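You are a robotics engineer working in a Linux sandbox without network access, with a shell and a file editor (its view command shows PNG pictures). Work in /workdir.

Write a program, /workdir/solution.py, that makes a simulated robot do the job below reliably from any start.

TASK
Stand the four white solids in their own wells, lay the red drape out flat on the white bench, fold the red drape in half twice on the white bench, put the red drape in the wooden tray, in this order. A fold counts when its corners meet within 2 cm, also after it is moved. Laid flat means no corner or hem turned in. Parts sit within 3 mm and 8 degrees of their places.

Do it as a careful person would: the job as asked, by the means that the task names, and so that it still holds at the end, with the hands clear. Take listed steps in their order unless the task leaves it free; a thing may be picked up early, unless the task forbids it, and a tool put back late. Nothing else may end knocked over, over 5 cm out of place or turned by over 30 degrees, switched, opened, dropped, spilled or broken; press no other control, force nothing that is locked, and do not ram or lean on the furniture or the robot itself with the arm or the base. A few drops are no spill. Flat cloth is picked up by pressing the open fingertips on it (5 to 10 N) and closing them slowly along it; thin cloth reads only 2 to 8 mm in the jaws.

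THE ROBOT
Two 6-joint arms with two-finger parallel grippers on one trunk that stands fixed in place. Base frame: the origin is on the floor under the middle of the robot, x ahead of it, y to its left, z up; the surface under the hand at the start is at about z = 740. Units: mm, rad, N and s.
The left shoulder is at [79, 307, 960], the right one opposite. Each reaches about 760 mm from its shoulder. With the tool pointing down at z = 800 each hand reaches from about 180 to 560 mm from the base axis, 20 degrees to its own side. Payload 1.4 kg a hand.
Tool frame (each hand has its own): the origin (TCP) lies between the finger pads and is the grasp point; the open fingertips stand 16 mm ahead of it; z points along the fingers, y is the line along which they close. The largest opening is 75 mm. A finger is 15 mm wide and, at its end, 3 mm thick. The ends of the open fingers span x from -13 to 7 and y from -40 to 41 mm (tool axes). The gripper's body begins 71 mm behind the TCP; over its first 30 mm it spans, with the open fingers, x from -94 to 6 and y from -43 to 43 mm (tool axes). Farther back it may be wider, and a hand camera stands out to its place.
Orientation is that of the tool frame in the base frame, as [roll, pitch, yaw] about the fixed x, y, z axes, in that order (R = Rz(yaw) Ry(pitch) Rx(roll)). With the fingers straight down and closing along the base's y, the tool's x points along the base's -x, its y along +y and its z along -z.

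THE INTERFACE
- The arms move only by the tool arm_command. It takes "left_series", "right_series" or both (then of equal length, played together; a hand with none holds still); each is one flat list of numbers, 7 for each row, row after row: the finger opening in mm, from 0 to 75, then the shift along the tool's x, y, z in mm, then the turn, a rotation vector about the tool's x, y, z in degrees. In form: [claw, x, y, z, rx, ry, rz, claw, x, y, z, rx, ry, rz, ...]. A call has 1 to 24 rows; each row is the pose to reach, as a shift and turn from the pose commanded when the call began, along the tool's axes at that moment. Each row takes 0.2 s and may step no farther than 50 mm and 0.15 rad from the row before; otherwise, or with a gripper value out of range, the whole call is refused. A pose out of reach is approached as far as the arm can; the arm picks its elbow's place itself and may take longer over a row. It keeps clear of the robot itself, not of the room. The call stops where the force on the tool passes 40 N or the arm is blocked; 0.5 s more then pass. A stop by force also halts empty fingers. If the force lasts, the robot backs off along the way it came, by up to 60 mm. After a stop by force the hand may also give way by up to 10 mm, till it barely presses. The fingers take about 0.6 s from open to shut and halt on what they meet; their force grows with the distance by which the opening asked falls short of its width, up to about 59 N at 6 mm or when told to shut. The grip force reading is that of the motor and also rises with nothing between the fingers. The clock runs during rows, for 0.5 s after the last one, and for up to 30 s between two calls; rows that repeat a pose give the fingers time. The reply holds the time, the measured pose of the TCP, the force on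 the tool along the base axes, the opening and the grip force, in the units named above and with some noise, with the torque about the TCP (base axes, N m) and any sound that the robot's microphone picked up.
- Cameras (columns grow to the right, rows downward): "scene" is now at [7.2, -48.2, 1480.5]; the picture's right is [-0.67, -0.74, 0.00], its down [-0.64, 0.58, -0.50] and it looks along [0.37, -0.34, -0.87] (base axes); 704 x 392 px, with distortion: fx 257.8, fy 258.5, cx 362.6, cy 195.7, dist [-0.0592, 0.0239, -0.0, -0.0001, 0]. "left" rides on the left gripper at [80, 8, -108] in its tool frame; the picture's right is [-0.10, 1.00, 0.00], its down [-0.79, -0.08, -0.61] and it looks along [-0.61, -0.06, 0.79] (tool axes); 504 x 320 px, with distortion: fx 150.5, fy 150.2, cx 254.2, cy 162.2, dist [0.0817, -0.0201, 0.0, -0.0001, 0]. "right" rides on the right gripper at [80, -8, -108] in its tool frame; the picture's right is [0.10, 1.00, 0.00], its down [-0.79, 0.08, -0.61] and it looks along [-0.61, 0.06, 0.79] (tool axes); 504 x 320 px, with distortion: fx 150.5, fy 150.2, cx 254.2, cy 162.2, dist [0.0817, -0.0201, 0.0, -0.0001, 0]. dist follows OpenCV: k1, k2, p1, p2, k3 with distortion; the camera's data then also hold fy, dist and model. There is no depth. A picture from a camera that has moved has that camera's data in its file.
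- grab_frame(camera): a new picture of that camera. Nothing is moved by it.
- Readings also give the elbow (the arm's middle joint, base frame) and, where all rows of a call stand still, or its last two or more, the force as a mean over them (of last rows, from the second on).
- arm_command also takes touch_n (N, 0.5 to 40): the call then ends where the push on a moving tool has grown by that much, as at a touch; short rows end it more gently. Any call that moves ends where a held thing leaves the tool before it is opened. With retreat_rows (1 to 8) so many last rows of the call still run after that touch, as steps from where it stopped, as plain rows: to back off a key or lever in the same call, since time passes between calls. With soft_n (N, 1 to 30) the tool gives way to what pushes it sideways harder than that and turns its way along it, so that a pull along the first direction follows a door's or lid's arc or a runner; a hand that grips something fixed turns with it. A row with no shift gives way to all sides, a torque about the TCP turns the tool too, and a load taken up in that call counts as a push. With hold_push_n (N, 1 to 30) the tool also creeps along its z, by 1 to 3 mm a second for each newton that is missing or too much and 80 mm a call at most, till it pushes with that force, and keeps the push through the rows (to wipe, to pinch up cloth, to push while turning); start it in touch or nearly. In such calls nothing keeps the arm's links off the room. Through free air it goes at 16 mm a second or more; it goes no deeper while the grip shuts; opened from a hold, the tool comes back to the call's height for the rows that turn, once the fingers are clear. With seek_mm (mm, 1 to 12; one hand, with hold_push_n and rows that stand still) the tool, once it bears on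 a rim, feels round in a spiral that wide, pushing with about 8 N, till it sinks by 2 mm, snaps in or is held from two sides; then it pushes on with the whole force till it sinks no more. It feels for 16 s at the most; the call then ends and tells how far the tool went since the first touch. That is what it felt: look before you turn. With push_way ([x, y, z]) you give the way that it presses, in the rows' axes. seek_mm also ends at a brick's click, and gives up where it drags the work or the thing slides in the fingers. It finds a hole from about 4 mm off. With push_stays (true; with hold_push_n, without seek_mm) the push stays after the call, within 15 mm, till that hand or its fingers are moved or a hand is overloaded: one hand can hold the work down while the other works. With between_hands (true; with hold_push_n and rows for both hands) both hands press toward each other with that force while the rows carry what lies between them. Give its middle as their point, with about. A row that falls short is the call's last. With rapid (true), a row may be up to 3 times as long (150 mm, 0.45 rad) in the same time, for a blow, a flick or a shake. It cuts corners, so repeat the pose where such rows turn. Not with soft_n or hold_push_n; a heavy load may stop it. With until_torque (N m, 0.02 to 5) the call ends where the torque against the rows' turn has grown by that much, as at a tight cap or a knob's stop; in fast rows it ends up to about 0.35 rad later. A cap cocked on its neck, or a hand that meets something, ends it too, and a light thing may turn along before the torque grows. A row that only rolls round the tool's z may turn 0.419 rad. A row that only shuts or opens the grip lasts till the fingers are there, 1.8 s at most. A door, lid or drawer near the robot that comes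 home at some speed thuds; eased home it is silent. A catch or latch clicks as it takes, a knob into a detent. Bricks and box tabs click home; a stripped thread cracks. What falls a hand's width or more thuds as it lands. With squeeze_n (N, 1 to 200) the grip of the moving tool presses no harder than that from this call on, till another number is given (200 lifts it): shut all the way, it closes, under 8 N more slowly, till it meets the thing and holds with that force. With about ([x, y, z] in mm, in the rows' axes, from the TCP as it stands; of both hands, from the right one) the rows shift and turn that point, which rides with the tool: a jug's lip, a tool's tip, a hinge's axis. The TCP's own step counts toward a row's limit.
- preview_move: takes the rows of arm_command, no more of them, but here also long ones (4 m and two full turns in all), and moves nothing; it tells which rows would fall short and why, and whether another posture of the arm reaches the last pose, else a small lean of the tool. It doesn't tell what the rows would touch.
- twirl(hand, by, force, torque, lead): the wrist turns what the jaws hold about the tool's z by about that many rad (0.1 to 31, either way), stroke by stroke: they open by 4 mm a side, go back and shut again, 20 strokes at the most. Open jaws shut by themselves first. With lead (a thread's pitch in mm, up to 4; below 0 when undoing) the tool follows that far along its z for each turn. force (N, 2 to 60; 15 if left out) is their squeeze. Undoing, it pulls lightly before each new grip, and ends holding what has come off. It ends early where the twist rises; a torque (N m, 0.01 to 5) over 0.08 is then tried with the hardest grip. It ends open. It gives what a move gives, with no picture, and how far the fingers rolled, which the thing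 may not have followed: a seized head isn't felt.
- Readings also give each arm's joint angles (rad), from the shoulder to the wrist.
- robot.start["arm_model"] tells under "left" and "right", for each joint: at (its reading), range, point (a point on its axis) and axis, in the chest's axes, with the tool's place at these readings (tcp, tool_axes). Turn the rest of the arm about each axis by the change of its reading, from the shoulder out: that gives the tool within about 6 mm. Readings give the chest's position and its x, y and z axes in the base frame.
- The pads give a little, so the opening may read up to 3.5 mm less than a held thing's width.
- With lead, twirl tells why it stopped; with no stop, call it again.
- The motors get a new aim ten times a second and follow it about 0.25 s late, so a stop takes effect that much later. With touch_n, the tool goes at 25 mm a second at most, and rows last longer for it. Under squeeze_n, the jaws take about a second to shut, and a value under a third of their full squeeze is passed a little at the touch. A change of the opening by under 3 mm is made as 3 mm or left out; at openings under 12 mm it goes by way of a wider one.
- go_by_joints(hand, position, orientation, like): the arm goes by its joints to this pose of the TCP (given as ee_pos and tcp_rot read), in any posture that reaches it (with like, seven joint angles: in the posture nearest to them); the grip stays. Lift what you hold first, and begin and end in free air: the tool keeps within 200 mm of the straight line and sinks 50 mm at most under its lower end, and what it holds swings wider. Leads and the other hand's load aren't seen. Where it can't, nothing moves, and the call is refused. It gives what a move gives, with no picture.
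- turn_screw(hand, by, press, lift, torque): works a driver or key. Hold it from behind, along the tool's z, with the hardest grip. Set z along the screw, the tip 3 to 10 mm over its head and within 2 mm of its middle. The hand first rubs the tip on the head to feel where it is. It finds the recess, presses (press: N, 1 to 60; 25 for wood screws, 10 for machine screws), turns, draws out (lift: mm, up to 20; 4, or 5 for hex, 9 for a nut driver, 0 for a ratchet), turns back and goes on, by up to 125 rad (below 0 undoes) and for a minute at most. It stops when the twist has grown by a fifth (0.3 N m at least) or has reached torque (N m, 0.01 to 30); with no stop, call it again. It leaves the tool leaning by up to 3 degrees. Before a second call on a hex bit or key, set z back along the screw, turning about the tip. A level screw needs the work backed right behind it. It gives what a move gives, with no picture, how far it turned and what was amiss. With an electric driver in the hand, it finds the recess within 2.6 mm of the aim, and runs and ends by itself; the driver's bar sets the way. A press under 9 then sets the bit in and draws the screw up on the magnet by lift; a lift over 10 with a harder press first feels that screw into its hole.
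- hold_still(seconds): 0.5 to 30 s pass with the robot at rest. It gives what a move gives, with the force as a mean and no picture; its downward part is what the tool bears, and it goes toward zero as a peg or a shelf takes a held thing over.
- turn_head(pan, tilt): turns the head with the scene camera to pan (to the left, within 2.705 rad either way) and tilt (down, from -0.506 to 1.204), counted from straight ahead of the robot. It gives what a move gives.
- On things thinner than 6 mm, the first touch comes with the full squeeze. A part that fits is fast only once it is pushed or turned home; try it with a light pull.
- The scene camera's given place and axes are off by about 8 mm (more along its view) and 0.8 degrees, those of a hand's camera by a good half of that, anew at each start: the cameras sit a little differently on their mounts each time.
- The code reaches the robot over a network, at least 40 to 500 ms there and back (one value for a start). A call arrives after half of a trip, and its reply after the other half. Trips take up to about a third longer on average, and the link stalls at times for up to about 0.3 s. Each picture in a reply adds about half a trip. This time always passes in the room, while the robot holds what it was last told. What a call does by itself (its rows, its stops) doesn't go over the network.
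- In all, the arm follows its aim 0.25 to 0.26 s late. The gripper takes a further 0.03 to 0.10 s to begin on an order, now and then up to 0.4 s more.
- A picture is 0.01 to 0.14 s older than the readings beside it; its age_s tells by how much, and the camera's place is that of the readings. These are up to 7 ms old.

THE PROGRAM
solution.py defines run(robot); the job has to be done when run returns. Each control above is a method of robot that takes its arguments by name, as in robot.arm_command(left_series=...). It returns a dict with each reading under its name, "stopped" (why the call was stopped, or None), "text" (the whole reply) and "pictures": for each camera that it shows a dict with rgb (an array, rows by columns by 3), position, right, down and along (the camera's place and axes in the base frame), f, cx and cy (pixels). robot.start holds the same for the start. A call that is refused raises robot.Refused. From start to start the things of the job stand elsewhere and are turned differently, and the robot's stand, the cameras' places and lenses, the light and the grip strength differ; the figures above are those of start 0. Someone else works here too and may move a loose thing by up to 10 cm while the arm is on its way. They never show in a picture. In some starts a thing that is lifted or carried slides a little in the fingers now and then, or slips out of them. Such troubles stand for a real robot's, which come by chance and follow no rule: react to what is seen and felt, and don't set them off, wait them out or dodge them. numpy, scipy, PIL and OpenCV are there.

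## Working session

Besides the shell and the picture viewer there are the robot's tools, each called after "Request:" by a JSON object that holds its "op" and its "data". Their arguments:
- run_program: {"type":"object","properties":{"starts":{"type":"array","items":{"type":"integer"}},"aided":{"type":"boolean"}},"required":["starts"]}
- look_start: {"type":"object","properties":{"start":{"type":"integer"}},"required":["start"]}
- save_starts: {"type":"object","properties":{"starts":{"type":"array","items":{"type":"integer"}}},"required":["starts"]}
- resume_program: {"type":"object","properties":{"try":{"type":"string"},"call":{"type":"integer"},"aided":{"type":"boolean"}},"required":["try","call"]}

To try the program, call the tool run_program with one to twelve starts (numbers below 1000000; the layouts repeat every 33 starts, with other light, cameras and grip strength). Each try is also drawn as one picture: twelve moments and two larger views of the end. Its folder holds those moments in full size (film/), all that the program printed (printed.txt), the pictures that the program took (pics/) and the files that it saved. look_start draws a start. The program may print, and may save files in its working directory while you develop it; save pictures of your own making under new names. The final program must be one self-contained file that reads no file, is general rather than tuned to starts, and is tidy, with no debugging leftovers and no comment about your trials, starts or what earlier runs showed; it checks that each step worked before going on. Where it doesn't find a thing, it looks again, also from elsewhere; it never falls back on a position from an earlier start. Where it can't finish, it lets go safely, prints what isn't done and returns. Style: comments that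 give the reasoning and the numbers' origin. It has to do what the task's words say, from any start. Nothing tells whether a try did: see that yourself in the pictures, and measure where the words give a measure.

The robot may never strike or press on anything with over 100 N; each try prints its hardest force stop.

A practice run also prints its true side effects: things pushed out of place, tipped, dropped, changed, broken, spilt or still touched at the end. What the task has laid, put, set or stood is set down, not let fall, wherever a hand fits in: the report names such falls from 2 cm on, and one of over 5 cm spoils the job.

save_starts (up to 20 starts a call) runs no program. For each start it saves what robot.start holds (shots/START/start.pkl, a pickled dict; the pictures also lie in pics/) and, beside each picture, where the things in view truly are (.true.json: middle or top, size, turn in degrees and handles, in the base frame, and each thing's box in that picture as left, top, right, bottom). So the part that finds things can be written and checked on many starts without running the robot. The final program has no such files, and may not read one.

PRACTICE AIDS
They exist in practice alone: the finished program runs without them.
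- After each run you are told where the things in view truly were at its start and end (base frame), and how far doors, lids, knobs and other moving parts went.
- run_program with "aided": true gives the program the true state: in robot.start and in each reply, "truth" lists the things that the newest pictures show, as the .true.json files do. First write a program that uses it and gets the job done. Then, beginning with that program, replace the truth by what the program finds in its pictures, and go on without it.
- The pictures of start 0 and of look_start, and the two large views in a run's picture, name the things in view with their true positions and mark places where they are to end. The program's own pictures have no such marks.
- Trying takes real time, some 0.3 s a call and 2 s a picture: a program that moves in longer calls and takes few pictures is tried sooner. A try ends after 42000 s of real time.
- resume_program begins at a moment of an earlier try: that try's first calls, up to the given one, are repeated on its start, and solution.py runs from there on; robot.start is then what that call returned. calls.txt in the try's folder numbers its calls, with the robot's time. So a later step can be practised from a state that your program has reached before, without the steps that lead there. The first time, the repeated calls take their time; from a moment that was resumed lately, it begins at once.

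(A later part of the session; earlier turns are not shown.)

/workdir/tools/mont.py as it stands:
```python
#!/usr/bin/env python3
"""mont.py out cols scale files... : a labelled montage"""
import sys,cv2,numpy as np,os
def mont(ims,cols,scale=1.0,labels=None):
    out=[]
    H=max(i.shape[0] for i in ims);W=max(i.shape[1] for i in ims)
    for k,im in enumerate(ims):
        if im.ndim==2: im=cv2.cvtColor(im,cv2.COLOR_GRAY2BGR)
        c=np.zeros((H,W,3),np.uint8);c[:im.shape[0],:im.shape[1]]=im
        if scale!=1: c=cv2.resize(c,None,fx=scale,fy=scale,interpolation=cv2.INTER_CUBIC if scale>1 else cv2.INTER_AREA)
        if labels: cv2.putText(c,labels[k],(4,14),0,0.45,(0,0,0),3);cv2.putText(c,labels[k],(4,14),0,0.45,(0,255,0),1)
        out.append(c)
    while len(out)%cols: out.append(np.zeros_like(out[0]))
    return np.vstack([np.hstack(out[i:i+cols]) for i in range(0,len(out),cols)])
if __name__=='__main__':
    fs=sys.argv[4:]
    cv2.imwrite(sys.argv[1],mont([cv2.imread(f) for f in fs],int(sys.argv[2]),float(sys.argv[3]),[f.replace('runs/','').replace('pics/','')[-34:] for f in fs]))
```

```bash
cd /workdir && cat src/45_find_solids.py src/50_cell.py
```

```text
# -------------------------------------------------------- finding the solids
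# White on a white bench, the solids show only by their shading. A pose is
# therefore judged by how well its edges lie along edges in several views.

LEAN_ON_BOARD = np.radians(15)  # the tilt of a solid with one side of its foot on the board


def edge_evidence(view, blur):
    """Per pixel: an edge's doubled direction and clearness, a colour no solid has, free sight."""
    if blur not in view.evidence:
        image = cv2.GaussianBlur(np.log(view.colour + 0.3), (0, 0), blur)
        gx, gy = (cv2.Sobel(image, -1, i, 1 - i, scale=1 / 8) for i in (1, 0))
        xx, yy, xy = (gx * gx).mean(2), (gy * gy).mean(2), (gx * gy).mean(2)
        # Weak edges count as much as strong ones, unless they are grain or a strong one's flank.
        scale = 0.5 * (xx + yy + cv2.GaussianBlur(xx + yy, (0, 0), 2 * blur)) + 0.008 ** 2
        layers = (xx - yy) / scale, 2 * xy / scale, ~view.white, view.open
        view.evidence[blur] = np.float32(np.dstack(layers) * view.open[..., None])
    return view.evidence[blur]


def seen_edges(solid, view, others, outline_only=False):
    points, along, out = solid.edges(view.p, outline_only) @ solid.R.T
    points += solid.p
    free = (points - view.p) @ view.R[:, 2] > 20
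    for other in others:
        free &= ~other.hides(view.p, points)
    return points[free], *view.normals(points[free], along[free], out[free])


def solid_score(solid, views, others=(), shifts=np.zeros((1, 3)), blur=0.6):
    """How well the solid fits at each shift: about 0 by chance, 1 for clear edges all round."""
    total, count = 0.0, 8.0 * len(views)
    for view in views:
        points, _, normal = seen_edges(solid, view, others)
        if len(points):
            uv = view.pixel(np.float32((points - view.p) @ view.R) + np.float32(shifts @ view.R)[:, None])
            evidence = edge_evidence(view, blur)
            on, within = sample(evidence, uv), sample(evidence, uv - np.float32(2.5 * normal))
            nx, ny = normal.T
            total = total + on[..., 0] @ (nx * nx - ny * ny) + on[..., 1] @ (2 * nx * ny)
            total = total - 1.5 * within[..., 2].sum(1)
            count = count + on[..., 3].sum(1)
    return total / count * np.ones(len(shifts))


def any_edges(solid, view, others, reach):
    """A solid's edge points, their normals in a view, the way to the nearest edges, and weights."""
    points, uv, normal = seen_edges(solid, view, others)
    if len(points):
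        distance, strength = view.seek_edges(uv, normal, None, reach)
        yield points, normal, distance, sample(view.open, uv) * strength / (strength + 0.03)


def wood_edges(thing, view, others, reach):
    """Like any_edges, but for the holder or the tray."""
    for match in wood_matches(view, thing, reach):
        points, free = thing.place(match.points), np.ones(len(match.points), bool)
        for other in others:
            free &= ~other.hides(view.p, points)
        yield points, match.normal, -match.misses(), 1.0 * free


def fit_solid(solid, views, others=(), spread=(15, 15, 4, 0, 0, 0.3), reaches=(4, 3, 3, 2, 2, 2),
              axes=np.eye(3), edges=any_edges):
    """The solid drawn onto the nearest edges; spread says how freely it may shift and turn in axes."""
    start, freedom, x = solid, np.kron(np.eye(2), axes) * spread, np.zeros(6)
    for reach in reaches:
        hessian, gradient = np.eye(6), -x
        for view in views:
            for points, normal, distance, weight in edges(solid, view, others, reach):
                weight = weight / (1 + (3 * distance / reach) ** 2)
                pull = (view.project(points + np.eye(3)[:, None]) - view.project(points)) * normal
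                rows = np.hstack([pull.sum(2).T, np.cross(points - solid.p, pull.sum(2).T)]) @ freedom
                hessian += rows.T @ (weight[:, None] * rows)
                gradient = gradient + rows.T @ (weight * distance)
        x = x + np.linalg.solve(hessian, gradient)
        shift, turn = np.split(freedom @ x, 2)
        solid = start.at(start.p + shift, turn_matrix(turn) @ start.R)
    return solid


def refind_wood(thing, view, others):
    """The holder or the tray as a view shows it, also if it was moved; None if it isn't seen."""
    def fitted(p, yaw):
        fit = fit_solid(thing.at(at_height(p, thing.rest_z), rz(yaw)), [view], others,
                        (15, 15, 1, 0.004, 0.004, 0.2), (7, 5, 4, 3, 2, 2), edges=wood_edges)
        _, _, distance, weight = next(wood_edges(fit, view, others, 2))
        uv = seen_edges(fit, view, others, outline_only=True)[1]
        visible = sample(view.open & ~view.red, uv).sum() if len(uv) else 0
        return weight @ (abs(distance) < 1.2) / (visible + 10), fit

    share, fit = fitted(thing.p, thing.yaw)
    if share < 0.55:
        wood, bare = (from_above(view, mask, thing.rest_z) for mask in (view.wood, view.white))
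        wood[norm((MAP - thing.p)[..., :2]) > thing.across * 0.7 + 120] = 0
        found = find_square(thing, wood - bare / 4, -wood)[0]
        again = fitted(found.p, thing.yaw + wrap(found.yaw - thing.yaw, np.pi / 2))
        if again[0] > share + 0.05:
            share, fit = again
    print("   refind", thing.name, "%.2f" % share, miss(fit))  # dev
    return fit if share > 0.33 else None


def resting_turns(shape):
    """The ways that a shape can rest on something level, with the height of its middle."""
    yaws = [0.0] if shape.round else np.radians(np.arange(0, 360 / shape.sides, 15))
    turns = [(rz(yaw), shape.height / 2) for yaw in yaws]
    if shape.height > shape.across:
        turns += [(rz(yaw) @ rx(np.pi / 2), shape.across / 2) for yaw in np.radians(np.arange(0, 180, 15))]
    return turns


def rough_poses(shape, views, centre, radius, floors, others, count=8):
    """The best few resting poses on a 5 mm grid round centre, at those heights above the bench."""
    cells = np.mgrid[-40:41:5, -40:41:5, 0:1].reshape(3, -1).T
    n = np.ceil((radius - 40) / 85)
    tiles = [t for t in np.mgrid[-n:n + 1, -n:n + 1, 0:1].reshape(3, -1).T * 85 if norm(t) < radius + 30]
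    found = []
    for (R, height), tile, floor in itertools.product(resting_turns(shape), tiles, floors):
        # Half the board's thickness is near enough for both the bench and the board.
        solid = shape.at(at_height(centre + tile, BENCH_Z + floor + BOARD.height / 2 + height), R)
        scores = solid_score(solid, views, shifts=cells, blur=1.2)
        for other in others:
            scores -= other.gap(solid.p + cells) < 15
        found += [(scores[i], solid.at(solid.p + cells[i])) for i in np.argsort(-scores)[:3]]
    best = []
    for _, solid in sorted(found, key=lambda pair: -pair[0]):
        if all(norm(solid.p - b.p) > 12 or abs(solid.R[:, 2] @ b.R[:, 2]) < 0.7 for b in best):
            best.append(solid)
            if len(best) == count:
                break
    return best


def fitted_poses(solid, views, others=()):
    """Scored fits that begin at a rough pose, level or leaning any way over the board's edge."""
    fit = fit_solid(solid, views, others)
    fits = [(solid_score(fit, views, others)[0], fit)]
    if solid.R[2, 2] > 0.9 and solid.name != BALL.name:
        for way in np.radians(np.arange(0, 360, 60)):
            R = turn_matrix(LEAN_ON_BOARD * level(way)) @ solid.R
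            leaning = solid.at(solid.p + 0.35 * solid.height * (UP - R[:, 2]), R)
            fit = fit_solid(leaning, views, others, (15, 15, 3, 0.2, 0.2, 0.3))
            if abs(np.arccos(fit.R[2, 2]) - LEAN_ON_BOARD) < np.radians(7):
                fits.append((solid_score(fit, views, others)[0] - 0.02, fit))
    return fits


def find_solids(shapes, views, centre, radius, floors, others):
    """The best set of poses, one for each shape and none inside another, with their scores."""
    options = []
    for shape in shapes:
        rough = rough_poses(shape, views, centre, radius, floors, others)
        options.append([max(fitted_poses(r, views, others), key=lambda pair: pair[0]) for r in rough])

    def merit(choice):
        clashes = sum(norm(a[1].p - b[1].p) < 40 for a, b in itertools.combinations(choice, 2))
        return sum(score for score, _ in choice) - clashes

    return max(itertools.product(*options), key=merit)
# ------------------------------------------------------------------- survey

LEANS = sorted(np.radians(np.arange(-55, 56, 5)), key=abs)
EASY = 0.25  # the least ease at which a grip is tried


def find_bench(views, middle, yaws):
    """The bench's top, searched for round a guess of its middle."""
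    cells = np.mgrid[-90:91:5, -210:211:5, 0:1].reshape(3, -1).T
    best = -np.inf, None
    for yaw in yaws:
        bench, shifts = BENCH.at(at_height(middle, BENCH.p[2]), rz(yaw)), cells @ rz(yaw).T
        scores = solid_score(bench, views, shifts=shifts, blur=1.2)
        if scores.max() > best[0]:
            best = scores.max(), bench.at(bench.p + shifts[scores.argmax()])
    return fit_solid(best[1], views, spread=(15, 15, 0, 0, 0, 0.05), reaches=(2, 2))


def find_furnishing(view):
    """The holder, the tray and the board in a scene view; None for what it doesn't show."""
    wood, bare = (from_above(view, m, HOLDER.p[2]) for m in (view.wood, view.white & (view.grey > 0.45)))
    holder, holder_seen = find_square(HOLDER, wood - bare, bare - 2 * wood)
    wood[holder.gap(MAP + holder.p * UP) < 30] = 0
    tray, tray_seen = find_square(TRAY, wood - bare / 2, -wood)
    blue = from_above(view, view.blue, BOARD.p[2])
    board, board_seen = find_square(BOARD, blue, -blue)
    # The robot may hide most of the tray, and the solids half of the board.
    return (holder if holder_seen > 0.5 else None, tray if tray_seen > 0.04 else None,
            board if board_seen > 0.15 else None)


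def find_heap(view):
    """A box round the drape, as an obstacle; None if the view doesn't show it."""
    red = np.uint8(from_above(view, view.red, BENCH_Z + 15) > 0.5)
    count, labels, stats, _ = cv2.connectedComponentsWithStats(cv2.morphologyEx(red, cv2.MORPH_OPEN, disc(3)))
    if count < 2:
        return None
    cells = MAP[labels == 1 + stats[1:, cv2.CC_STAT_AREA].argmax()]
    middle, (across, length), angle = cv2.minAreaRect(cells[:, :2].copy())
    # Its skirts are low, so the box is a little smaller than its outline.
    box = Prism("drape", 4, 0.85 * across, 65.0, top=65.0, length=0.85 * length)
    return box.at(at_height(middle, box.rest_z), rz(np.radians(angle)))


def room_round(thing, others):
    """The least gap, seen from above, between a thing and the others; below zero where they overlap."""
    def beyond(a, b):
        return (((b.place(b.corners) - a.p) @ a.R @ a.faces.T).min(0) - a.depths).max()

    return min(max(beyond(thing, other), beyond(other, thing)) for other in others)


def spread_out(arm, poses, count):
    """So many of the poses, as unlike in their joint angles as can be, in a short order."""
    joints = np.array([arm.joints(*pose) for pose in poses]).reshape(-1, 6)
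    weighted = joints * [1.5, 1, 1, 1, 1, 0.7]
    chosen = [0][:len(poses)]
    while len(chosen) < min(count, len(poses)):
        chosen.append(norm(weighted[:, None] - weighted[chosen]).min(1).argmax())
    return [poses[i] for i in sorted(chosen, key=lambda i: joints[i, 5], reverse=arm.aim[5] > 0)]


class Handle:
    """A grip on the holder or the tray: the fingertips' place and the hand's yaw in the thing's axes."""

    def __init__(self, point, yaw, width):
        self.point, self.yaw, self.width, self.opening = point, yaw, width, width + 24

    def pose(self, thing, lean):
        R = tool_turn(thing.yaw + self.yaw, lean)
        return thing.place(self.point) - TIP * R[2, 2] * UP, R


class Cell(Rig):
    """The robot with its cameras, and what it knows of the bench."""

    def __init__(self, robot):
        super().__init__(robot)
        self.cameras = {arm: Camera(arm.hand, robot.start, arm) for arm in self.arms}
        self.cameras[None] = Camera("scene", robot.start)
        self.holder = self.tray = self.board = self.bench = self.heap = None
        self.solids, self.seated, self.vacated = {}, set(), []
        self.homes = {}  # where the things stood that have been shifted out of the way
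        self.first_glance = None
        self.chance = np.random.default_rng(0)

    def look(self, arm=None):
        """A view from an arm's hand, or from the head."""
        camera = self.cameras[arm]
        return View(camera, self.robot.grab_frame(camera=camera.name)["pictures"][camera.name])

    def wall_gap(self, centres, radii):
        """Clearance of balls from the bench's back edge, where the wall is."""
        return (self.bench.across / 2 - (centres - self.bench.p) @ self.bench.R[:, 0] - radii).min()

    def edge_gap(self, points):
        """How far points lie inside the bench's outline."""
        return (self.bench.depths - (points - self.bench.p) @ self.bench.R @ self.bench.faces.T).min(-1)

    def nearest_arm(self, p):
        return min(self.arms, key=lambda arm: norm(p - arm.shoulder))

    def obstacles(self, but=None):
        things = [self.holder, self.tray, self.board, self.heap, *self.solids.values()]
        return [thing for thing in things if thing and (not but or thing.name != but.name)]

    def ease(self, arm, p, R, balls, obstacles):
        """The least margin of a pose and of the way up from it: 0 for none, near 1 for ample."""
        if R[2, 2] > -0.4 or norm(p - arm.shoulder) > 780:
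            return -9.0
        margin = arm.leeway(p, R) / 0.2
        if margin > 0:
            centres, radii = p + balls[:, :3] @ R.T, balls[:, 3]
            # The farther back on the hand, the less exactly its place is known.
            ample = 6 + 0.08 * norm(balls[:, :3])
            margin = min(1.0, margin, arm.leeway(p + LIFT * UP, R) / 0.2, self.wall_gap(centres, radii) / 40,
                         ((centres[:, 2] - BENCH_Z - radii) / ample).min())
            for thing in obstacles:
                gap = ((thing.gap(centres) - radii) / ample).min()
                margin = min(margin, 0.8 + gap / 5 if thing is self.heap else gap)  # the drape may be brushed
        # Of equals, take an upright hand with its wrist little rolled.
        return margin - 0.3 * (1 + R[2, 2]) - 0.02 * abs(arm.joints(p, R)[5])

    def viewpoints(self, arm, target, nearest, count):
        """Poses in free air that show target above the fingertips, from as near as the arm gets."""
        azimuth, poses = heading(target - arm.shoulder), []
        for distance in np.linspace(nearest, 480, 1500):
            lean, slant, roll, aside, more = self.chance.uniform(
                [-0.15, -0.45, -1.5, -0.2, 0], [0.75, 0.45, 1.5, 0.2, 70])
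            R = rz(azimuth) @ ry(-lean) @ rx(slant) @ tool_turn(roll)
            p = target - R @ ((distance + more) * unit([-0.29, aside, 1]) + self.cameras[arm].mount[0])
            centres, radii = p + OPEN_HAND[:, :3] @ R.T, OPEN_HAND[:, 3]
            if ((centres[:, 2] - radii).min() > CLEAR_Z and self.wall_gap(centres, radii) > 90
                    and arm.leeway(p, R) > 0.1):
                poses.append((p, R))
                if len(poses) == 5 * count:
                    break
        return spread_out(arm, poses, count)

    def inspect(self, arm, target, nearest, count):
        """Views of target from several sides."""
        views = []
        self.park([other for other in self.arms if other is not arm])
        for pose in self.viewpoints(arm, target, nearest, count):
            try:
                self.travel(arm, *pose, claw=OPEN, rest=3)
            except Stopped as trouble:
                print(f"Looking from where the {arm.hand} arm stopped: {trouble}")
            views.append(self.look(arm))
        return views

    def overview(self):
        """Scene views, with the head turned if need be, till holder, tray and board are found."""
        pan, tilt = self.robot.start["head pan, tilt"]
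        views, things = [], [None] * 3
        for turn in (0.0, 0.45, -0.45):
            if turn:
                self.note(self.robot.turn_head(pan=pan + turn, tilt=tilt))
            views.append(self.look())
            things = [old or new for old, new in zip(things, find_furnishing(views[-1]))]
            if all(things):
                self.holder, self.tray, self.board = things
                return views
        raise Failed("the holder, the tray and the parts board are not all to be seen")

    def survey(self):
        """Find the furnishing and calibrate the cameras and arms on it."""
        self.park(self.arms)
        views = self.overview()
        self.holder = with_wells_turned_right(self.holder, views)
        # The board and the tray stand toward the bench's two ends, along its front.
        back = heading(self.board.p - self.tray.p) - np.pi / 2
        self.bench = find_bench(views, (self.board.p + self.tray.p) / 2 + 190 * level(back),
                                back + np.radians(np.arange(-22, 22)))
        for arm in (self.right, self.left):
            targets = sorted([(self.holder.p, 230), (self.tray.p, 340)],
                             key=lambda target: norm(target[0] - arm.shoulder))
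            for target, count in zip(targets, (5, 4)):
                views += self.inspect(arm, *target, count)
        calibrate(views, [self.holder, self.tray])
        self.bench = find_bench(views, self.bench.p, self.bench.yaw + np.radians([-1, 0, 1]))
        self.first_glance = self.glance()

    def refind(self, thing, view, hiding=()):
        """Take the holder's or the tray's pose from a view, if that shows it."""
        seated = [self.solids[name] for name in self.seated]
        found = refind_wood(thing, view, seated + list(hiding))
        if found:
            self.note_moved(thing, found)
        return bool(found)

    def note_moved(self, thing, to):
        for name in self.seated if thing is self.holder else ():
            self.solids[name] = self.solids[name].within(thing.p, thing.R).carried_by(to.p, to.R)
        thing.p, thing.R = to.p, to.R

    def glance(self):
        """A view from the head with the arms out of the way; notes what has been moved."""
        self.park(self.arms)
        view = self.look()
        self.heap = find_heap(view)
        for thing in (self.holder, self.tray):
            found = refind_wood(thing, view, [self.solids[name] for name in self.seated])
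            if found and norm(found.p - thing.p) > 12:
                self.note_moved(thing, found)
        return view

    def neighbours(self, thing):
        """What stays where it is when the holder or the tray is shifted."""
        return [other for other in self.obstacles(but=thing) if thing.gap(at_height(other.p, thing.p[2])) > 0]

    def handles(self, thing):
        """Where the holder or the tray can be gripped, in its own axes: fingertip place, yaw, width."""
        sides = np.arange(4) * np.pi / 2
        if thing is self.tray:
            walls = [(rz(side) @ [along, 137, -2], side, 5.0) for side in sides for along in range(-105, 106, 35)]
        else:
            # The wall between an empty well and the outside, or a seated solid that can't turn in its well.
            walls = [(centre + rz(side) @ [0, 29, -10], side, 16.0)
                     for name, (centre, _) in WELLS.items() if name not in self.seated
                     for side in sides if centre @ rz(side)[:, 1] > 0]
            walls += [(WELLS[shape.name][0] + 10 * UP, yaw, shape.across)
                      for shape in (CUBE, HEXAGON) if shape.name in self.seated
                      for yaw in np.arange(shape.sides // 2) * 2 * np.pi / shape.sides]
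        return [Handle(point, yaw + flip, width) for point, yaw, width in walls for flip in (0, np.pi)]

    def shift_plan(self, thing, goal):
        """The ease, arm, handle and lean of the easiest way to slide the holder or the tray to goal."""
        best, fixed = (-np.inf,), self.neighbours(thing)
        for arm, handle in itertools.product(self.arms, self.handles(thing)):
            balls = hand_balls(handle.opening)
            balls = balls[balls[:, 2] < 0]  # the fingertips go into the thing
            near = [other for other in self.obstacles() if other is thing or other.gap(thing.place(handle.point)) > 0]
            lever = norm(np.cross(thing.R @ handle.point, unit(goal.p - thing.p)))
            for lean in LEANS:
                ease = np.inf
                for body, obstacles in ((thing, near), (goal, fixed), (goal.at((thing.p + goal.p) / 2), fixed)):
                    if ease > best[0]:
                        ease = min(ease, self.ease(arm, *handle.pose(body, lean), balls, obstacles) - lever / 600)
                best = max(best, (ease, arm, handle, lean), key=first)
        return best

    def shift(self, thing, goal):
        """Slide the holder or the tray along the bench to goal."""
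        self.homes.setdefault(thing.name, thing.at(thing.p))
        for _ in range(5):
            if norm(thing.p - goal.p) < 12 and abs(wrap(thing.yaw - goal.yaw)) < 0.15:
                return
            ease, arm, handle, lean = self.shift_plan(thing, goal)
            print("shift", thing.name, (goal.p - thing.p)[:2], round(np.degrees(wrap(goal.yaw - thing.yaw))), "%.2f" % ease, arm.hand, handle.point, handle.width, round(np.degrees(lean)), "call", SPY[0].calls)  # dev
            if ease < -0.1:
                break
            try:
                self.slide(thing, goal, arm, handle, lean)
            except Stopped as trouble:
                print(f"Shifting the {thing.name} was stopped: {trouble}")
                self.let_go([arm], handle.opening)
                self.glance()
        raise Failed(f"the {thing.name} could not be shifted")

    def slide(self, thing, goal, arm, handle, lean):
        """One try at shifting; it ends early if the thing is not where it was."""
        self.park([other for other in self.arms if other is not arm])
        self.travel(arm, *handle.pose(thing.raised(LIFT), lean), claw=handle.opening, rest=3)
        before = thing.p
        if not self.refind(thing, self.look(arm)) or norm(thing.p - before) > 20:
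            self.refind(thing, self.glance())
            if norm(thing.p - before) > 12:
                return
            self.travel(arm, *handle.pose(thing.raised(LIFT), lean), rest=0)
        self.move(arm, *handle.pose(thing.raised(28), lean), step=15)
        self.settle([arm])
        self.move(arm, *handle.pose(thing, lean), step=6, rest=1)
        self.stay([arm], 4, claw=0.0)
        print("   width", arm.width)  # dev
        if abs(arm.width - handle.width) < 3 + 0.3 * handle.width:
            held = thing.within(*arm.pose)
            self.move(arm, *handle.pose(goal.raised(1), lean), step=8)
            self.settle([arm], within=6)
            if arm.width > handle.width / 4:
                self.note_moved(thing, goal.at(at_height(held.carried_by(*arm.pose).p, thing.p[2])))
        self.let_go([arm], handle.opening - 8)
        if not self.refind(thing, self.look(arm)):
            self.refind(thing, self.glance())
```

```bash
cd /workdir && cat src/60_solids.py
```

```text
# --------------------------------------------------------- seating the solids

SOLIDS = [CUBE, HEXAGON, CYLINDER, BALL]  # the round ones last: they leave the fingers most choice
PAD = np.array([-2.0, 0.0, 5.0])  # the point between the pads that is put on a solid's axis
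WELL_DEPTH = 16.0
BALL_SINKS = 24.0 - np.sqrt(24.0 ** 2 - 17.0 ** 2)  # it rests on its well's rim
DIP = np.radians(12)  # a tilt that lets a corner of the foot some 5 mm into the well


def grip_pose(solid, lean):
    """The tool's pose with the pads on a ball's middle or on the upper half of a prism."""
    R = solid.R @ tool_turn(0, lean)
    rise = 0.0 if solid.name == BALL.name else 0.22 * solid.height
    return solid.place(rise * UP) - R @ PAD, R


def seated_pose(shape, holder):
    sinks = BALL_SINKS if shape.name == BALL.name else WELL_DEPTH
    return shape.at(holder.place(WELLS[shape.name][0] + (shape.height / 2 - sinks) * UP), holder.R)


def holds(arm, solid):
    return arm.claw == 0 and -5 < arm.width - solid.across < 1.5


class Seating:
    """The first step: each solid into its well."""

    def __init__(self, cell):
        self.cell = cell

    def run(self):
        cell = self.cell
        self.locate(SOLIDS, [cell.board.p], 190)
        # Beyond 670 mm a well takes a lean so flat that the hand's camera meets the bench.
        beyond = norm((cell.holder.p - cell.nearest_arm(cell.holder.p).shoulder)[:2]) + 54 - 670
        if beyond > 0:
            self.fetch_holder(np.clip(beyond + 15, 25, 70))
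        for _ in range(20):
            if len(cell.seated) == len(SOLIDS):
                self.check()
                if len(cell.seated) == len(SOLIDS):
                    return
            self.next_move()
        raise Failed("the solids would not all go into their wells")

    def others(self, *solids):
        """What may hide a part of these solids."""
        names = [solid.name for solid in solids]
        return [other for other in (self.cell.holder, *self.cell.solids.values()) if other.name not in names]

    def locate(self, shapes, places, radius):
        """Look for solids round one place after the other, then again from new sides."""
        cell, best = self.cell, [(-1.0, None)]
        for place in places * 2:
            views = cell.inspect(cell.nearest_arm(place), at_height(place, BENCH_Z + 35), 260, 5)
            floors = [0.0, HOLDER.height] if len(shapes) == 1 and cell.holder.gap(place) < radius else [0.0]
            if views:
                found = find_solids(shapes, views, place, radius, floors, self.others(*shapes))
                print("locate", place, [("%.2f" % s, miss(b)) for s, b in found])  # dev
                best = max(best, found, key=lambda pairs: sum(map(first, pairs)))
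            if min(map(first, best)) > 0.45:
                break
        if min(map(first, best)) < 0.25:
            raise Failed("a solid is nowhere to be seen")
        cell.solids.update({solid.name: solid for _, solid in best})

    def search(self, solid, last_seen):
        """Find a solid again: where the bench looks changed from the head, or where it last was."""
        cell = self.cell
        cell.seated.discard(solid.name)
        view = cell.glance()
        ratio = np.log((view.grey + 0.05) / (cell.first_glance.grey + 0.05))
        change = from_above(view, (abs(ratio - np.median(ratio)) > 0.08) & view.white, BENCH_Z + 15)
        change = cv2.GaussianBlur(change, (0, 0), 20 / MAP_STEP)
        change[cell.bench.gap(MAP + BENCH_Z * UP) > 30] = 0
        for known in [other.p for other in self.others(solid, HOLDER)] + cell.vacated:
            change[norm((MAP - known)[..., :2]) < 55] = 0
        places = [MAP[np.unravel_index(change.argmax(), change.shape)]] if change.max() > 0.15 else []
        print("search", solid.name, places, "%.2f" % change.max())  # dev
        self.locate([solid], [at_height(p, BENCH_Z + 20) for p in places + [last_seen]], 120)

    def easiest(self, arm, solid, lean, spare):
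        """Which of a solid's twins is the easiest to hold with that lean and spare opening."""
        cell, balls = self.cell, hand_balls(solid.across + spare)
        obstacles = cell.obstacles(but=solid)
        # Judged 3 mm higher: it does no harm if the fingertips touch down beside the solid.
        return max(((cell.ease(arm, *grip_pose(twin.raised(3), lean), balls, obstacles), twin)
                    for twin in solid.twins()), key=first)

    def plan(self, solid, goal):
        """The ease, arm, lean and twins of the easiest way to bring solid to goal in one grip."""
        plans = [(-np.inf,)]
        for arm in self.cell.arms:
            for lean in [0.0] if solid.name == BALL.name else LEANS:
                put, end = self.easiest(arm, goal, lean, 12)
                if put > max(plans, key=first)[0]:
                    take, start = self.easiest(arm, solid, lean, 22)
                    plans.append((min(take, put), arm, lean, start, end))
        return max(plans, key=first)

    def relay(self, solid, goal):
        """A plan that stands the solid on a free spot from where one grip gets it to goal."""
        cell, plans = self.cell, [(-np.inf,)]
        spots = (MAP[::14, ::14] + (BENCH_Z + 5) * UP).reshape(-1, 3)
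        room = np.min([thing.gap(spots) for thing in cell.obstacles()] + [cell.edge_gap(spots)], 0)
        spots = spots[(room > 60) & (spots[:, 0] > 240)]
        shoulders = [cell.nearest_arm(p).shoulder for p in (solid.p, goal.p)]
        strain = np.max([abs(norm(spots - shoulder) - 450) for shoulder in shoulders], 0)
        for spot in spots[np.argsort(strain)[:12]]:
            facing = heading(spot - shoulders[1]) + cell.chance.uniform(-0.4, 0.4)
            stand = solid.at(at_height(spot, BENCH_Z + solid.height / 2), rz(facing))
            ease, *way = self.plan(solid, stand)
            plans.append((min(ease, self.plan(stand, goal)[0]), *way))
            if plans[-1][0] > 2 * EASY:
                break
        return max(plans, key=first)

    def next_move(self):
        cell = self.cell
        waiting = [solid for solid in cell.solids.values() if solid.name not in cell.seated]
        for solid in waiting:
            goal = seated_pose(solid, cell.holder)
            for find, finish in ((self.plan, self.insert), (self.relay, self.set_down)):
                ease, *plan = find(solid, goal)
                print(solid.name, find.__name__, "%.2f" % ease, plan and (plan[0].hand, round(np.degrees(plan[1]))), "call", SPY[0].calls)  # dev
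                if ease > EASY:
                    return self.transfer(*plan, finish)
        self.fetch_holder(40)

    def fetch_holder(self, distance):
        """Pull the holder toward the nearer arm, by the way that leaves it the most room."""
        cell = self.cell
        toward = heading(cell.nearest_arm(cell.holder.p).shoulder - cell.holder.p)
        goals = [cell.holder.at(cell.holder.p + distance / np.cos(aside) * level(toward + aside))
                 for aside in (0, -0.3, 0.3, -0.6, 0.6)]
        loose = [thing for thing in cell.obstacles(but=HOLDER) if thing.name not in cell.seated]
        cell.shift(cell.holder, max(goals, key=lambda goal: min(15, room_round(goal, loose))))

    def transfer(self, arm, lean, start, end, finish):
        """Move one solid; after a mishap, put it back or find out where it has got to."""
        cell, held = self.cell, None
        cell.park([other for other in cell.arms if other is not arm])
        try:
            start, held = self.take(arm, start, lean)
            try:
                cell.move(arm, *grip_pose(start.raised(LIFT), lean), step=15, rest=0)
                finish(arm, held, end)
                cell.vacated.append(start.p)
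            except Failed as trouble:
                if not holds(arm, held):
                    raise
                print(f"Putting the {start.name} back: {trouble}.")
                self.set_down(arm, held, start)
                cell.glance()
        except Failed as trouble:
            print(f"Looking for the {start.name} again: {trouble}.")
            last_seen = arm.pose[0] if held else start.p
            cell.let_go([arm], OPEN)
            self.search(start, last_seen)

    def take(self, arm, solid, lean):
        """Look at a solid again on the way down and grip it; gives its pose, and that in the hand."""
        cell, others, views = self.cell, self.others(solid), []
        cell.travel(arm, *grip_pose(solid.raised(LIFT), lean), claw=solid.across + 22, rest=3)
        for height in (35, 10):
            views.append(cell.look(arm))
            solid = fit_solid(solid, views, others, (5, 5, 1.5, 0, 0, 0.04))
            print("   look", solid.name, "%.2f" % solid_score(solid, views[-1:], others)[0], miss(solid))  # dev
            if solid_score(solid, views, others)[0] < 0.25:
                raise Failed("it is not where it was seen")
            cell.move(arm, *grip_pose(solid.raised(height), lean), step=12, rest=3)
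        cell.settle([arm])
        cell.move(arm, *grip_pose(solid, lean), step=4, rest=1)
        cell.stay([arm], 4, claw=0.0)
        if not holds(arm, solid):
            raise Failed(f"the fingers read {arm.width:.0f} mm on it")
        held = solid.within(*arm.pose)
        # The pads have centred it and squared it up.
        return solid, held.at(held.p * [1, 0, 1], tool_turn(0, lean).T)

    def in_hand(self, arm, held):
        """A view from the hand, and the held solid's pose in the hand as that shows it.

        A solid slides downward, if at all. One view hardly tells a turn between
        the pads from a shift, so a turn is believed only if it fits clearly better.
        """
        if not holds(arm, held):
            raise Failed("it has slipped out")
        view = self.cell.look(arm)
        expected = held.carried_by(*view.tool)
        slides = -np.arange(0, 25.0)[:, None] * UP
        scores = solid_score(expected, [view], shifts=slides, blur=1.2) + 0.004 * slides[:, 2]
        slid = fit_solid(expected.at(expected.p + slides[scores.argmax()]), [view], (), (0.7, 0.7, 2, 0, 0, 0))
        fits = [(solid_score(slid, [view])[0] + 0.15, slid)]
        for angle in np.radians([-30, -15, 0, 15, 30]):
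            turned = held.at(held.p - PAD).carried_by(PAD, ry(angle)).carried_by(*view.tool)
            turned = fit_solid(turned, [view], (), (2, 0.3, 2, 0, 0.1, 0), (7, 5, 4, 3, 2, 2), view.tool[1])
            fits.append((solid_score(turned, [view])[0], turned))
        fit = max(fits, key=first)[1]
        print("   held", np.array([f[0] for f in fits]) * 10, fit.p - expected.p, miss(fit)); show(view, [fit, expected], "held")  # dev
        return view, fit.within(*view.tool)

    def set_down(self, arm, held, goal):
        cell = self.cell
        cell.travel(arm, *held.carrier(goal.raised(LIFT)), CLEAR_Z + 10, rest=3)
        _, held = self.in_hand(arm, held)
        cell.move(arm, *held.carrier(goal.raised(12)), step=15)
        cell.move(arm, *held.carrier(goal), step=3, push=-2 * UP)
        cell.solids[held.name] = goal.at(at_height(held.carried_by(*arm.pose).p, goal.p[2]))
        cell.let_go([arm], held.across + 14)

    def insert(self, arm, held, goal):
        """Bring the held solid over its well, look at both, put it in and check that it has sunk."""
        cell, seat, height = self.cell, goal.within(self.cell.holder.p, self.cell.holder.R), LIFT
        for _ in range(10):
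            if cell.ease(arm, *held.carrier(goal.raised(15)), hand_balls(held.across), self.others(held)) < 0:
                raise Failed("its well is out of reach now")
            pose = held.carrier(goal.raised(height))
            cell.play({arm: arm.swing(*pose, CLEAR_Z + 10) if height == LIFT else arm.line(*pose, 15)}, rest=3)
            view, held = self.in_hand(arm, held)
            if not cell.refind(cell.holder, view, [held.carried_by(*view.tool)]) and height == LIFT:
                raise Failed("the holder is not where it was")
            old, goal = goal, seat.carried_by(cell.holder.p, cell.holder.R)
            if norm(goal.p - old.p) > 15:
                height = LIFT
            elif height == LIFT:
                height = WELL_DEPTH + 25
            else:
                self.lower_into_well(arm, held, goal)
                off = held.carried_by(*arm.pose).p - goal.p
                print("   down", off, arm.force)  # dev
                if off[2] < 7 and norm(off[:2]) < 9:
                    cell.solids[held.name] = goal
                    cell.seated.add(held.name)
                    return cell.let_go([arm], held.across + 14)
                height = LIFT
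        raise Failed("it does not go into its well")

    def lower_into_well(self, arm, held, goal):
        """Dip a corner of the foot into the well, slide it to the well's corner and stand it up.

        The well's walls then guide the soft wrist, which can't be aimed to the 1 mm they leave.
        """
        cell = self.cell
        obstacles, balls = cell.obstacles(but=held), hand_balls(held.across)

        def tipped(way, beyond, height, tilt):
            """The tool's pose with the foot's corner at way so far beyond and above the well's."""
            R = turn_matrix(tilt * np.cross(UP, unit(goal.R @ way))) @ goal.R
            foot = way - held.height / 2 * UP
            corner = goal.place(foot + beyond * unit(way)) + (WELL_DEPTH + height) * UP
            return held.carrier(goal.at(corner - R @ foot, R))

        if held.name == BALL.name:
            cell.move(arm, *held.carrier(goal.raised(12)), step=6)
            cell.settle([arm])
        else:
            way = max(held.corners[:held.sides] * [1, 1, 0],
                      key=lambda way: cell.ease(arm, *tipped(way, 0, -5, DIP), balls, obstacles)
                      + cell.chance.uniform(0, 0.1))
            cell.move(arm, *tipped(way, -9, 9, DIP), step=12)
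            cell.settle([arm])
            for *stage, side_push in ((-8, -5, DIP, 0), (5, -9, DIP, 1), (3, -WELL_DEPTH, 0, 1)):
                cell.play({arm: arm.line(*tipped(way, *stage), step=8, rows=5)}, rest=0,
                          push=side_push * unit(goal.R @ way) - 1.5 * UP)
        cell.play({arm: arm.line(*held.carrier(goal), rows=4)}, push=-2 * UP)

    def check(self):
        """Look at the filled holder; a solid that doesn't sit in its well is taken up again."""
        cell = self.cell
        views = cell.inspect(cell.nearest_arm(cell.holder.p), cell.holder.p + 30 * UP, 230, 4)
        holder = fit_solid(cell.holder, views, self.others(HOLDER), (5, 5, 2, 0, 0, 0.05), edges=wood_edges)
        for solid in self.others(HOLDER):
            seat, others = seated_pose(solid, holder), self.others(solid)
            tilt = 0.0 if solid.name == BALL.name else 0.1
            fit = fit_solid(seat, views, others, (3, 3, 3, tilt, tilt, 0))
            print("check", solid.name, "%.2f" % solid_score(fit, views, others)[0], fit.p - seat.p, miss(fit))  # dev
            if (solid_score(fit, views, others)[0] < 0.25 or norm(fit.p - seat.p) > 6
                    or fit.R[2, 2] < np.cos(np.radians(6))):
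                print(f"The {solid.name} does not sit in its well.")
                cell.seated.discard(solid.name)
                cell.solids[solid.name] = fit
```

```bash
cd /workdir && grep -E "locate|plan|relay|search|Looking|Putting|refind holder" runs/063_start8/log.txt | cut -c1-330 | head -30; echo; grep -E "locate|search|Looking|Putting" runs/063_start4/log.txt | cut -c1-330 | head; for s in 0 3 13 16 28 32; do grep -E "locate|Putting|Looking" runs/063_start$s/log.txt | cut -c1-330 | head -4; done; cat tools/lib.py; nproc
```

```text
   refind holder 0.88 vs truth [-3.1  4.1  2.3] tilt 0/0
locate [273. 606. 744.] [('0.73', 'vs truth [-5.   5.  -0.3] tilt 0/0'), ('0.25', 'vs truth [-204.6   35.1  -14.5] tilt 90/0'), ('0.59', 'vs truth [-6.2  4.7 -0.6] tilt 0/0'), ('0.35', 'vs truth [ 71.5 -11.8 -10.1] tilt 0/0')]
locate [273. 606. 744.] [('0.67', 'vs truth [-5.8  5.1  0.5] tilt 0/0'), ('0.45', 'vs truth [-6.3  4.  -0.6] tilt 0/0'), ('0.51', 'vs truth [-6.2  4.8 -2. ] tilt 0/0'), ('0.26', 'vs truth [-6.1  5.4 -6.2] tilt 0/0')]
cube plan 0.74 ('left', 10) call 65
   refind holder 0.73 vs truth [-3.6  7.6  1.1] tilt 0/0
   refind holder 0.63 vs truth [-3.7  4.9  1.5] tilt 0/0
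six-sided prism plan -0.10 ('left', 45) call 88
six-sided prism relay -0.10 ('left', 45) call 88
cylinder plan 1.00 ('left', 5) call 88
   refind holder 0.77 vs truth [-3.7  5.6  1.3] tilt 0/0
   refind holder 0.72 vs truth [-3.8  4.9  1.5] tilt 0/0
six-sided prism plan -0.10 ('left', 45) call 111
six-sided prism relay -0.10 ('left', 45) call 111
ball plan 0.81 ('left', 0) call 111
   refind holder 0.13 vs truth [-2.2  5.9  2. ] tilt 0/0
Putting the ball back: the holder is not where it was.
   refind holder 0.78 vs truth [-2.3  3.7  2.3] tilt 0/0
six-sided prism plan -0.10 ('left', 45) call 133
six-sided prism relay -0.10 ('left', 45) call 133
ball plan 0.81 ('left', 0) call 133
   refind holder 0.12 vs truth [-1.5  4.7  2. ] tilt 0/0
Putting the ball back: the holder is not where it was.
   refind holder 0.78 vs truth [-2.3  3.7  2.2] tilt 0/0
six-sided prism plan -0.10 ('left', 45) call 153
six-sided prism relay -0.10 ('left', 45) call 153
ball plan 0.81 ('left', 0) call 153
   refind holder 0.11 vs truth [-2.9  6.1  2. ] tilt 0/0
Putting the ball back: the holder is not where it was.
   refind holder 0.77 vs truth [-2.3  3.7  2.3] tilt 0/0
six-sided prism plan -0.10 ('left', 45) call 173

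locate [588. 141. 744.] [('0.64', 'vs truth [3.6 0.8 0.8] tilt 0/0'), ('0.55', 'vs truth [2.  0.9 1.6] tilt 0/0'), ('0.57', 'vs truth [3.6 1.5 0.9] tilt 0/0'), ('0.58', 'vs truth [ 2.5 -1.5  1.2] tilt 0/0')]
Looking for the cube again: it has slipped out.
search cube [array([ 216., -774.,    0.], dtype=float32)] 1.00
locate [ 216. -774.  760.] [('0.23', 'vs truth [-173.7 -939.6   -3.6] tilt 20/0')]
locate [646.4 -86.3 760. ] [('0.14', 'vs truth [ 175.  -165.2   19.9] tilt 11/0')]
locate [ 216. -774.  760.] [('0.22', 'vs truth [ -300.2 -1020.8    -1.2] tilt 17/0')]
locate [646.4 -86.3 760. ] [('0.17', 'vs truth [ 183.2 -336.6   16.7] tilt 0/0')]
    self.search(start, last_seen)
  File "solution.py", line 1464, in search
    self.locate([solid], [at_height(p, BENCH_Z + 20) for p in places + [last_seen]], 120)
locate [501. 138. 744.] [('0.70', 'vs truth [2.8 2.8 0.4] tilt 0/0'), ('0.49', 'vs truth [ 3.   2.1 -0.8] tilt 0/0'), ('0.55', 'vs truth [2.  2.7 0.3] tilt 0/0'), ('0.42', 'vs truth [ 3.8  2.2 -0.4] tilt 0/0')]
locate [501. 138. 744.] [('0.73', 'vs truth [ 3.5  0.7 -0.7] tilt 0/0'), ('0.56', 'vs truth [ 2.6  0.  -0.9] tilt 0/0'), ('0.57', 'vs truth [ 2.3  0.8 -0.1] tilt 0/0'), ('0.53', 'vs truth [ 3.4 -0.1 -0.3] tilt 0/0')]
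locate [246. 429. 744.] [('0.73', 'vs truth [-4.8  2.2  0.9] tilt 0/0'), ('0.62', 'vs truth [-4.8  1.2  0.5] tilt 0/0'), ('0.63', 'vs truth [-5.1  3.  -1. ] tilt 0/0'), ('0.62', 'vs truth [-4.8  2.   0.8] tilt 0/0')]
Looking for the cube again: left hand out of reach, approached as far as the arm can: row 3 (row 3: the arm would meet the robot's body; short by 5.0 mm and 0.0 rad).
locate [147. 726. 760.] [('0.17', 'vs truth [-66.4 341.8  -3.6] tilt 9/0')]
locate [223.2 383.2 760. ] [('0.73', 'vs truth [-5.   2.3  0.3] tilt 0/0')]
locate [255. 471. 744.] [('0.71', 'vs truth [-3.2  2.  -0.6] tilt 0/0'), ('0.54', 'vs truth [-4.8  1.5  0.2] tilt 15/16'), ('0.61', 'vs truth [-3.3  1.8 -2.3] tilt 0/0'), ('0.57', 'vs truth [-2.7  0.8 -0.8] tilt 0/0')]
Looking for the cube again: left hand out of reach, approached as far as the arm can: row 5 (row 5: the arm would meet the robot's body; short by 11.0 mm and 0.0 rad).
locate [183. 726. 760.] [('0.22', 'vs truth [-56.  266.7  -5.3] tilt 0/0')]
locate [216.8 422.  760. ] [('0.66', 'vs truth [-4.3  1.8 -0.4] tilt 0/0')]
Looking from where the left arm stopped: left hand out of reach, approached as far as the arm can: row 10 (row 10: the arm would meet the other arm; short by 7.0 mm and 0.017 rad)
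Looking from where the left arm stopped: left hand out of reach, approached as far as the arm can: row 3 (row 3: the arm would meet the other arm; short by 29.0 mm and 0.07 rad)
locate [465. 102. 744.] [('0.76', 'vs truth [2.3 1.1 1. ] tilt 0/0'), ('0.61', 'vs truth [1.4 1.1 0.9] tilt 0/0'), ('0.59', 'vs truth [2.2 1.  0.8] tilt 0/0'), ('0.25', 'vs truth [ 0.6  1.5 -4.4] tilt 0/0')]
locate [465. 102. 744.] [('0.77', 'vs truth [1.5 0.5 1. ] tilt 0/0'), ('0.68', 'vs truth [1.  0.2 0.2] tilt 0/0'), ('0.59', 'vs truth [1.4 0.2 0.4] tilt 0/0'), ('0.57', 'vs truth [ 2.  -0.9 -0. ] tilt 0/0')]
locate [255. 564. 744.] [('0.71', 'vs truth [-1.7  5.  -2.1] tilt 0/0'), ('0.33', 'vs truth [-0.6  3.6 -3.7] tilt 0/0'), ('0.49', 'vs truth [-2.7  3.9 -4.5] tilt 0/0'), ('0.28', 'vs truth [-0.1  5.2 -8.5] tilt 0/0')]
locate [255. 564. 744.] [('0.63', 'vs truth [-1.6  4.5 -0.3] tilt 0/0'), ('0.38', 'vs truth [-1.   2.6 -1.3] tilt 0/0'), ('0.46', 'vs truth [-2.6  3.6 -1.9] tilt 0/0'), ('0.32', 'vs truth [ 0.4  5.  -7.3] tilt 0/0')]
locate [258. 468. 744.] [('0.66', 'vs truth [ 0.6  4.9 -0.4] tilt 0/0'), ('0.67', 'vs truth [-0.3  4.3 -0.3] tilt 0/0'), ('0.69', 'vs truth [-0.7  5.6 -1.1] tilt 90/90'), ('0.48', 'vs truth [-0.   4.8  1.2] tilt 0/0')]
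Putting the ball back: the holder is not where it was.
Looking for the ball again: it is not where it was seen.
locate [363. 387. 760.] [('0.13', 'vs truth [1007.2  374.1  740.7] tilt 0/39')]
"""Loads the src modules for offline work."""
import glob,pickle,sys,json,time
sys.path.insert(0,'/workdir/tools')
from mont import mont
for _f in sorted(glob.glob('/workdir/src/[0-9]*.py')): exec(compile(open(_f).read(),_f,'exec'))
np.set_printoptions(precision=2,suppress=True,linewidth=170)
def bgr(v,scale=1):
    im=(np.clip(v.colour[...,::-1]*215,0,255)).astype(np.uint8)
    return cv2.resize(im,None,fx=scale,fy=scale,interpolation=cv2.INTER_CUBIC) if scale!=1 else im.copy()
def dots(im,uv,scale=1,col=(0,255,0),r=1):
    for u in np.asarray(uv).reshape(-1,2):
        if abs(u).max()<5000: cv2.circle(im,tuple(int(round(16*((x+.5)*scale-.5))) for x in u),int(16*r),col,-1,cv2.LINE_AA,4)
    return im
def load_survey(f):
    st,out=pickle.load(open(f,'rb'))
    arms={h:Arm(h,st) for h in SIDE};cams={h:Camera(h,st,arms.get(h)) for h in ('scene','left','right')}
    V=[];T={t['name']:t for t in st['truth']}
    for o in out:
        if o['cam'] in arms: arms[o['cam']].drag=o['drag'];arms[o['cam']].width=75
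        V.append(View(cams[o['cam']],o['pic']));T.update(o['truth'])
    return V,T,arms,cams

SHAPES={s.name:s for s in (CUBE,HEXAGON,CYLINDER,BALL,HOLDER,TRAY,BOARD)}
def show(*a,**k): pass
def miss(*a): return ''
def load_dbg(f):
    d=pickle.load(open(f,'rb')); v=View.__new__(View); v.__dict__.update(d['view']); v.colour=v.colour.astype(np.float32); v.grey=v.colour.mean(2); v.bench=v.open&v.white&(v.grey>0.38)
    return v,[SHAPES[n].at(p,R) for n,p,R in d['things'] if n in SHAPES],d['points'],d['truth']
2
```

```bash
cd /workdir && cat src/30_view.py | head -110; ls runs/063_start8 | head -30; ls runs/063_start8/pics | head -60 | tr '\n' ' '
```

```text
# ------------------------------------------------------------------ pictures

BRIGHTER = np.array([1.0, 1.0, 1.0]) / 3
LESS_WARM = np.array([-1.0, 0.0, 1.0])
# The outline of a finger as its own hand's camera sees it, from the root of
# the pad over the tip to the back: tool x, y outward from the pad, tool z.
FINGER = np.array([[-43.9, 0.0, -38.0], [-7.6, 0.0, 16.2], [6.5, 0.0, 16.0],
                   [6.5, 1.8, 16.0], [8.5, 5.6, -14.7], [10.6, 17.8, -50.0]])


def sample(image, uv):
    """Bilinear values of an image at pixel places of any shape."""
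    grid = uv.reshape(-1, uv.shape[-2], 2).astype(np.float32)
    values = cv2.remap(image, grid, None, cv2.INTER_LINEAR, borderMode=cv2.BORDER_REPLICATE)
    return values.reshape(uv.shape[:-1] + image.shape[2:])


def disc(radius):
    return cv2.getStructuringElement(cv2.MORPH_ELLIPSE, (2 * int(radius) + 1,) * 2)


def fill_hull(mask, uv):
    cv2.fillConvexPoly(mask, cv2.convexHull(np.round(uv * 16).astype(np.int32)), 1, shift=4)


def given_place(picture):
    axes = np.array([picture["right"], picture["down"], picture["along"]], float).T
    return np.array(picture["position"], float), Rotation.from_matrix(axes).as_matrix()


class Camera:
    """A camera, and how far it sits off the place that is given for it."""

    def __init__(self, name, start, arm=None):
        self.name, self.arm = name, arm
        self.error = np.zeros(6)  # shift and turn in its own axes
        if arm:
            p, R = given_place(start["pictures"][name])
            self.mount = np.array([80.0, -8.0 * SIDE[name], -108.0]), arm.read[1].T @ R
            # Its pictures' places differ from the arm's readings by a constant.
            self.bias = p - arm.read[0] - arm.read[1] @ self.mount[0]

    def set_error(self, error):
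        self.error = error

    def corrected(self, p, R):
        return p + R @ self.error[:3], R @ turn_matrix(self.error[3:])


class View:
    """A picture, balanced so that the bench is white, and where it was taken."""

    def __init__(self, camera, picture):
        self.camera, self.given = camera, given_place(picture)
        self.focal = np.float32([picture["f"], picture.get("fy", picture["f"])])
        self.centre = np.float32([picture["cx"], picture["cy"]])
        self.k1, self.k2 = map(float, picture.get("dist", (0, 0))[:2])
        arm = camera.arm
        if arm:
            R = self.given[1] @ camera.mount[1].T
            p = self.given[0] - camera.bias - R @ camera.mount[0]
            self.q = inverse(arm.hand, p, R) - GEAR_PLAY * arm.drag
            self.width = arm.width
        self.locate()

        rgb = cv2.GaussianBlur(np.asarray(picture["rgb"], np.float32), (0, 0), 0.6)
        pixels = rgb[::4, ::4].reshape(-1, 3)
        pixels = pixels[pixels.max(1) < 250]  # clipped ones have lost their colour cast
        self.colour = rgb / np.median(pixels[pixels.min(1) >= np.percentile(pixels.min(1), 75)], 0)
        self.grey = self.colour.mean(2)
        r, g, b = np.log(cv2.GaussianBlur(self.colour, (0, 0), 0.7) + 0.04).transpose(2, 0, 1)
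        # Log colour ratios: the holder and tray are yellower than floor, door and drape.
        self.wood = (r - b > 0.45) & (g - b > 0.22) & (r - g < 0.6)
        self.red = (r - g > 0.4) & (g - b < 0.2) & ~self.wood
        self.blue = b - r > 0.25
        self.white = (abs(r - b) < 0.25) & (r - g < 0.2) & (self.grey > 0.2)
        self.mask_robot()
        self.bench = self.open & self.white & (self.grey > 0.38)  # shadows are lighter than that, the hands darker
        self.evidence = {}

    def locate(self):
        """Place the view by the present calibration."""
        arm = self.camera.arm
        if arm:
            p, R = self.tool = arm.tool(self.q + arm.offset)
            shift, turn = self.camera.corrected(*self.camera.mount)
            self.p, self.R = p + R @ shift, R @ turn
        else:
            self.p, self.R = self.camera.corrected(*self.given)

    def mask_robot(self):
        """Set self.open: 1 where neither the own hand nor the robot's plate is in the way."""
        hidden = np.zeros(self.grey.shape, np.uint8)
        if self.camera.arm:
            finger = np.vstack([FINGER, [[11, 21, -68], [-70, 0, -68], [-70, 21, -68]]]) + [0, self.width / 2, 0]
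            body = np.array(list(itertools.product((-94, 10), (-50, 50), (-58, -100))))
            for part in (finger, finger * [1, -1, 1], body):
                fill_hull(hidden, self.project(self.tool[0] + part @ self.tool[1].T))
        else:
            corners = np.array(list(itertools.product((-1, 1), repeat=3)))
            fill_hull(hidden, self.project(PLATE_CENTRE + corners * PLATE_HALF))
        hidden[[0, -1]] = hidden[:, [0, -1]] = 1
        self.open = 1 - cv2.dilate(hidden, disc(3))

    def stretch(self, x):
        r2 = np.minimum(x[..., :1] ** 2 + x[..., 1:] ** 2, 4.0)
        return 1 + r2 * (self.k1 + self.k2 * r2)

    def pixel(self, local):
        x = local[..., :2] / np.maximum(local[..., 2:], 1)
calls.txt
dbg_076_held.jpg
dbg_076_held.pkl
dbg_078_held.jpg
dbg_078_held.pkl
dbg_100_held.jpg
dbg_100_held.pkl
dbg_102_held.jpg
dbg_102_held.pkl
dbg_124_held.jpg
dbg_124_held.pkl
dbg_126_held.jpg
dbg_126_held.pkl
dbg_144_held.jpg
dbg_144_held.pkl
dbg_146_held.jpg
dbg_146_held.pkl
dbg_164_held.jpg
dbg_164_held.pkl
dbg_166_held.jpg
dbg_166_held.pkl
dbg_213_held.jpg
dbg_213_held.pkl
dbg_215_held.jpg
dbg_215_held.pkl
dbg_235_held.jpg
dbg_235_held.pkl
dbg_237_held.jpg
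dbg_237_held.pkl
dbg_255_held.jpg
000_left.json 000_left.png 000_right.json 000_right.png 000_scene.json 000_scene.png 004_scene.json 004_scene.png 008_right.json 008_right.png 011_right.json 011_right.png 013_right.json 013_right.png 017_right.json 017_right.png 019_right.json 019_right.png 022_right.json 022_right.png 024_right.json 024_right.png 027_right.json 027_right.png 034_left.json 034_left.png 037_left.json 037_left.png 039_left.json 039_left.png 042_left.json 042_left.png 044_left.json 044_left.png 047_left.json 047_left.png 049_left.json 049_left.png 052_left.json 052_left.png 054_left.json 054_left.png 058_scene.json 058_scene.png 060_left.json 060_left.png 063_left.json 063_left.png 065_left.json 065_left.png 068_left.json 068_left.png 070_left.json 070_left.png 073_left.json 073_left.png 075_left.json 075_left.png 077_left.json 077_left.png 
```

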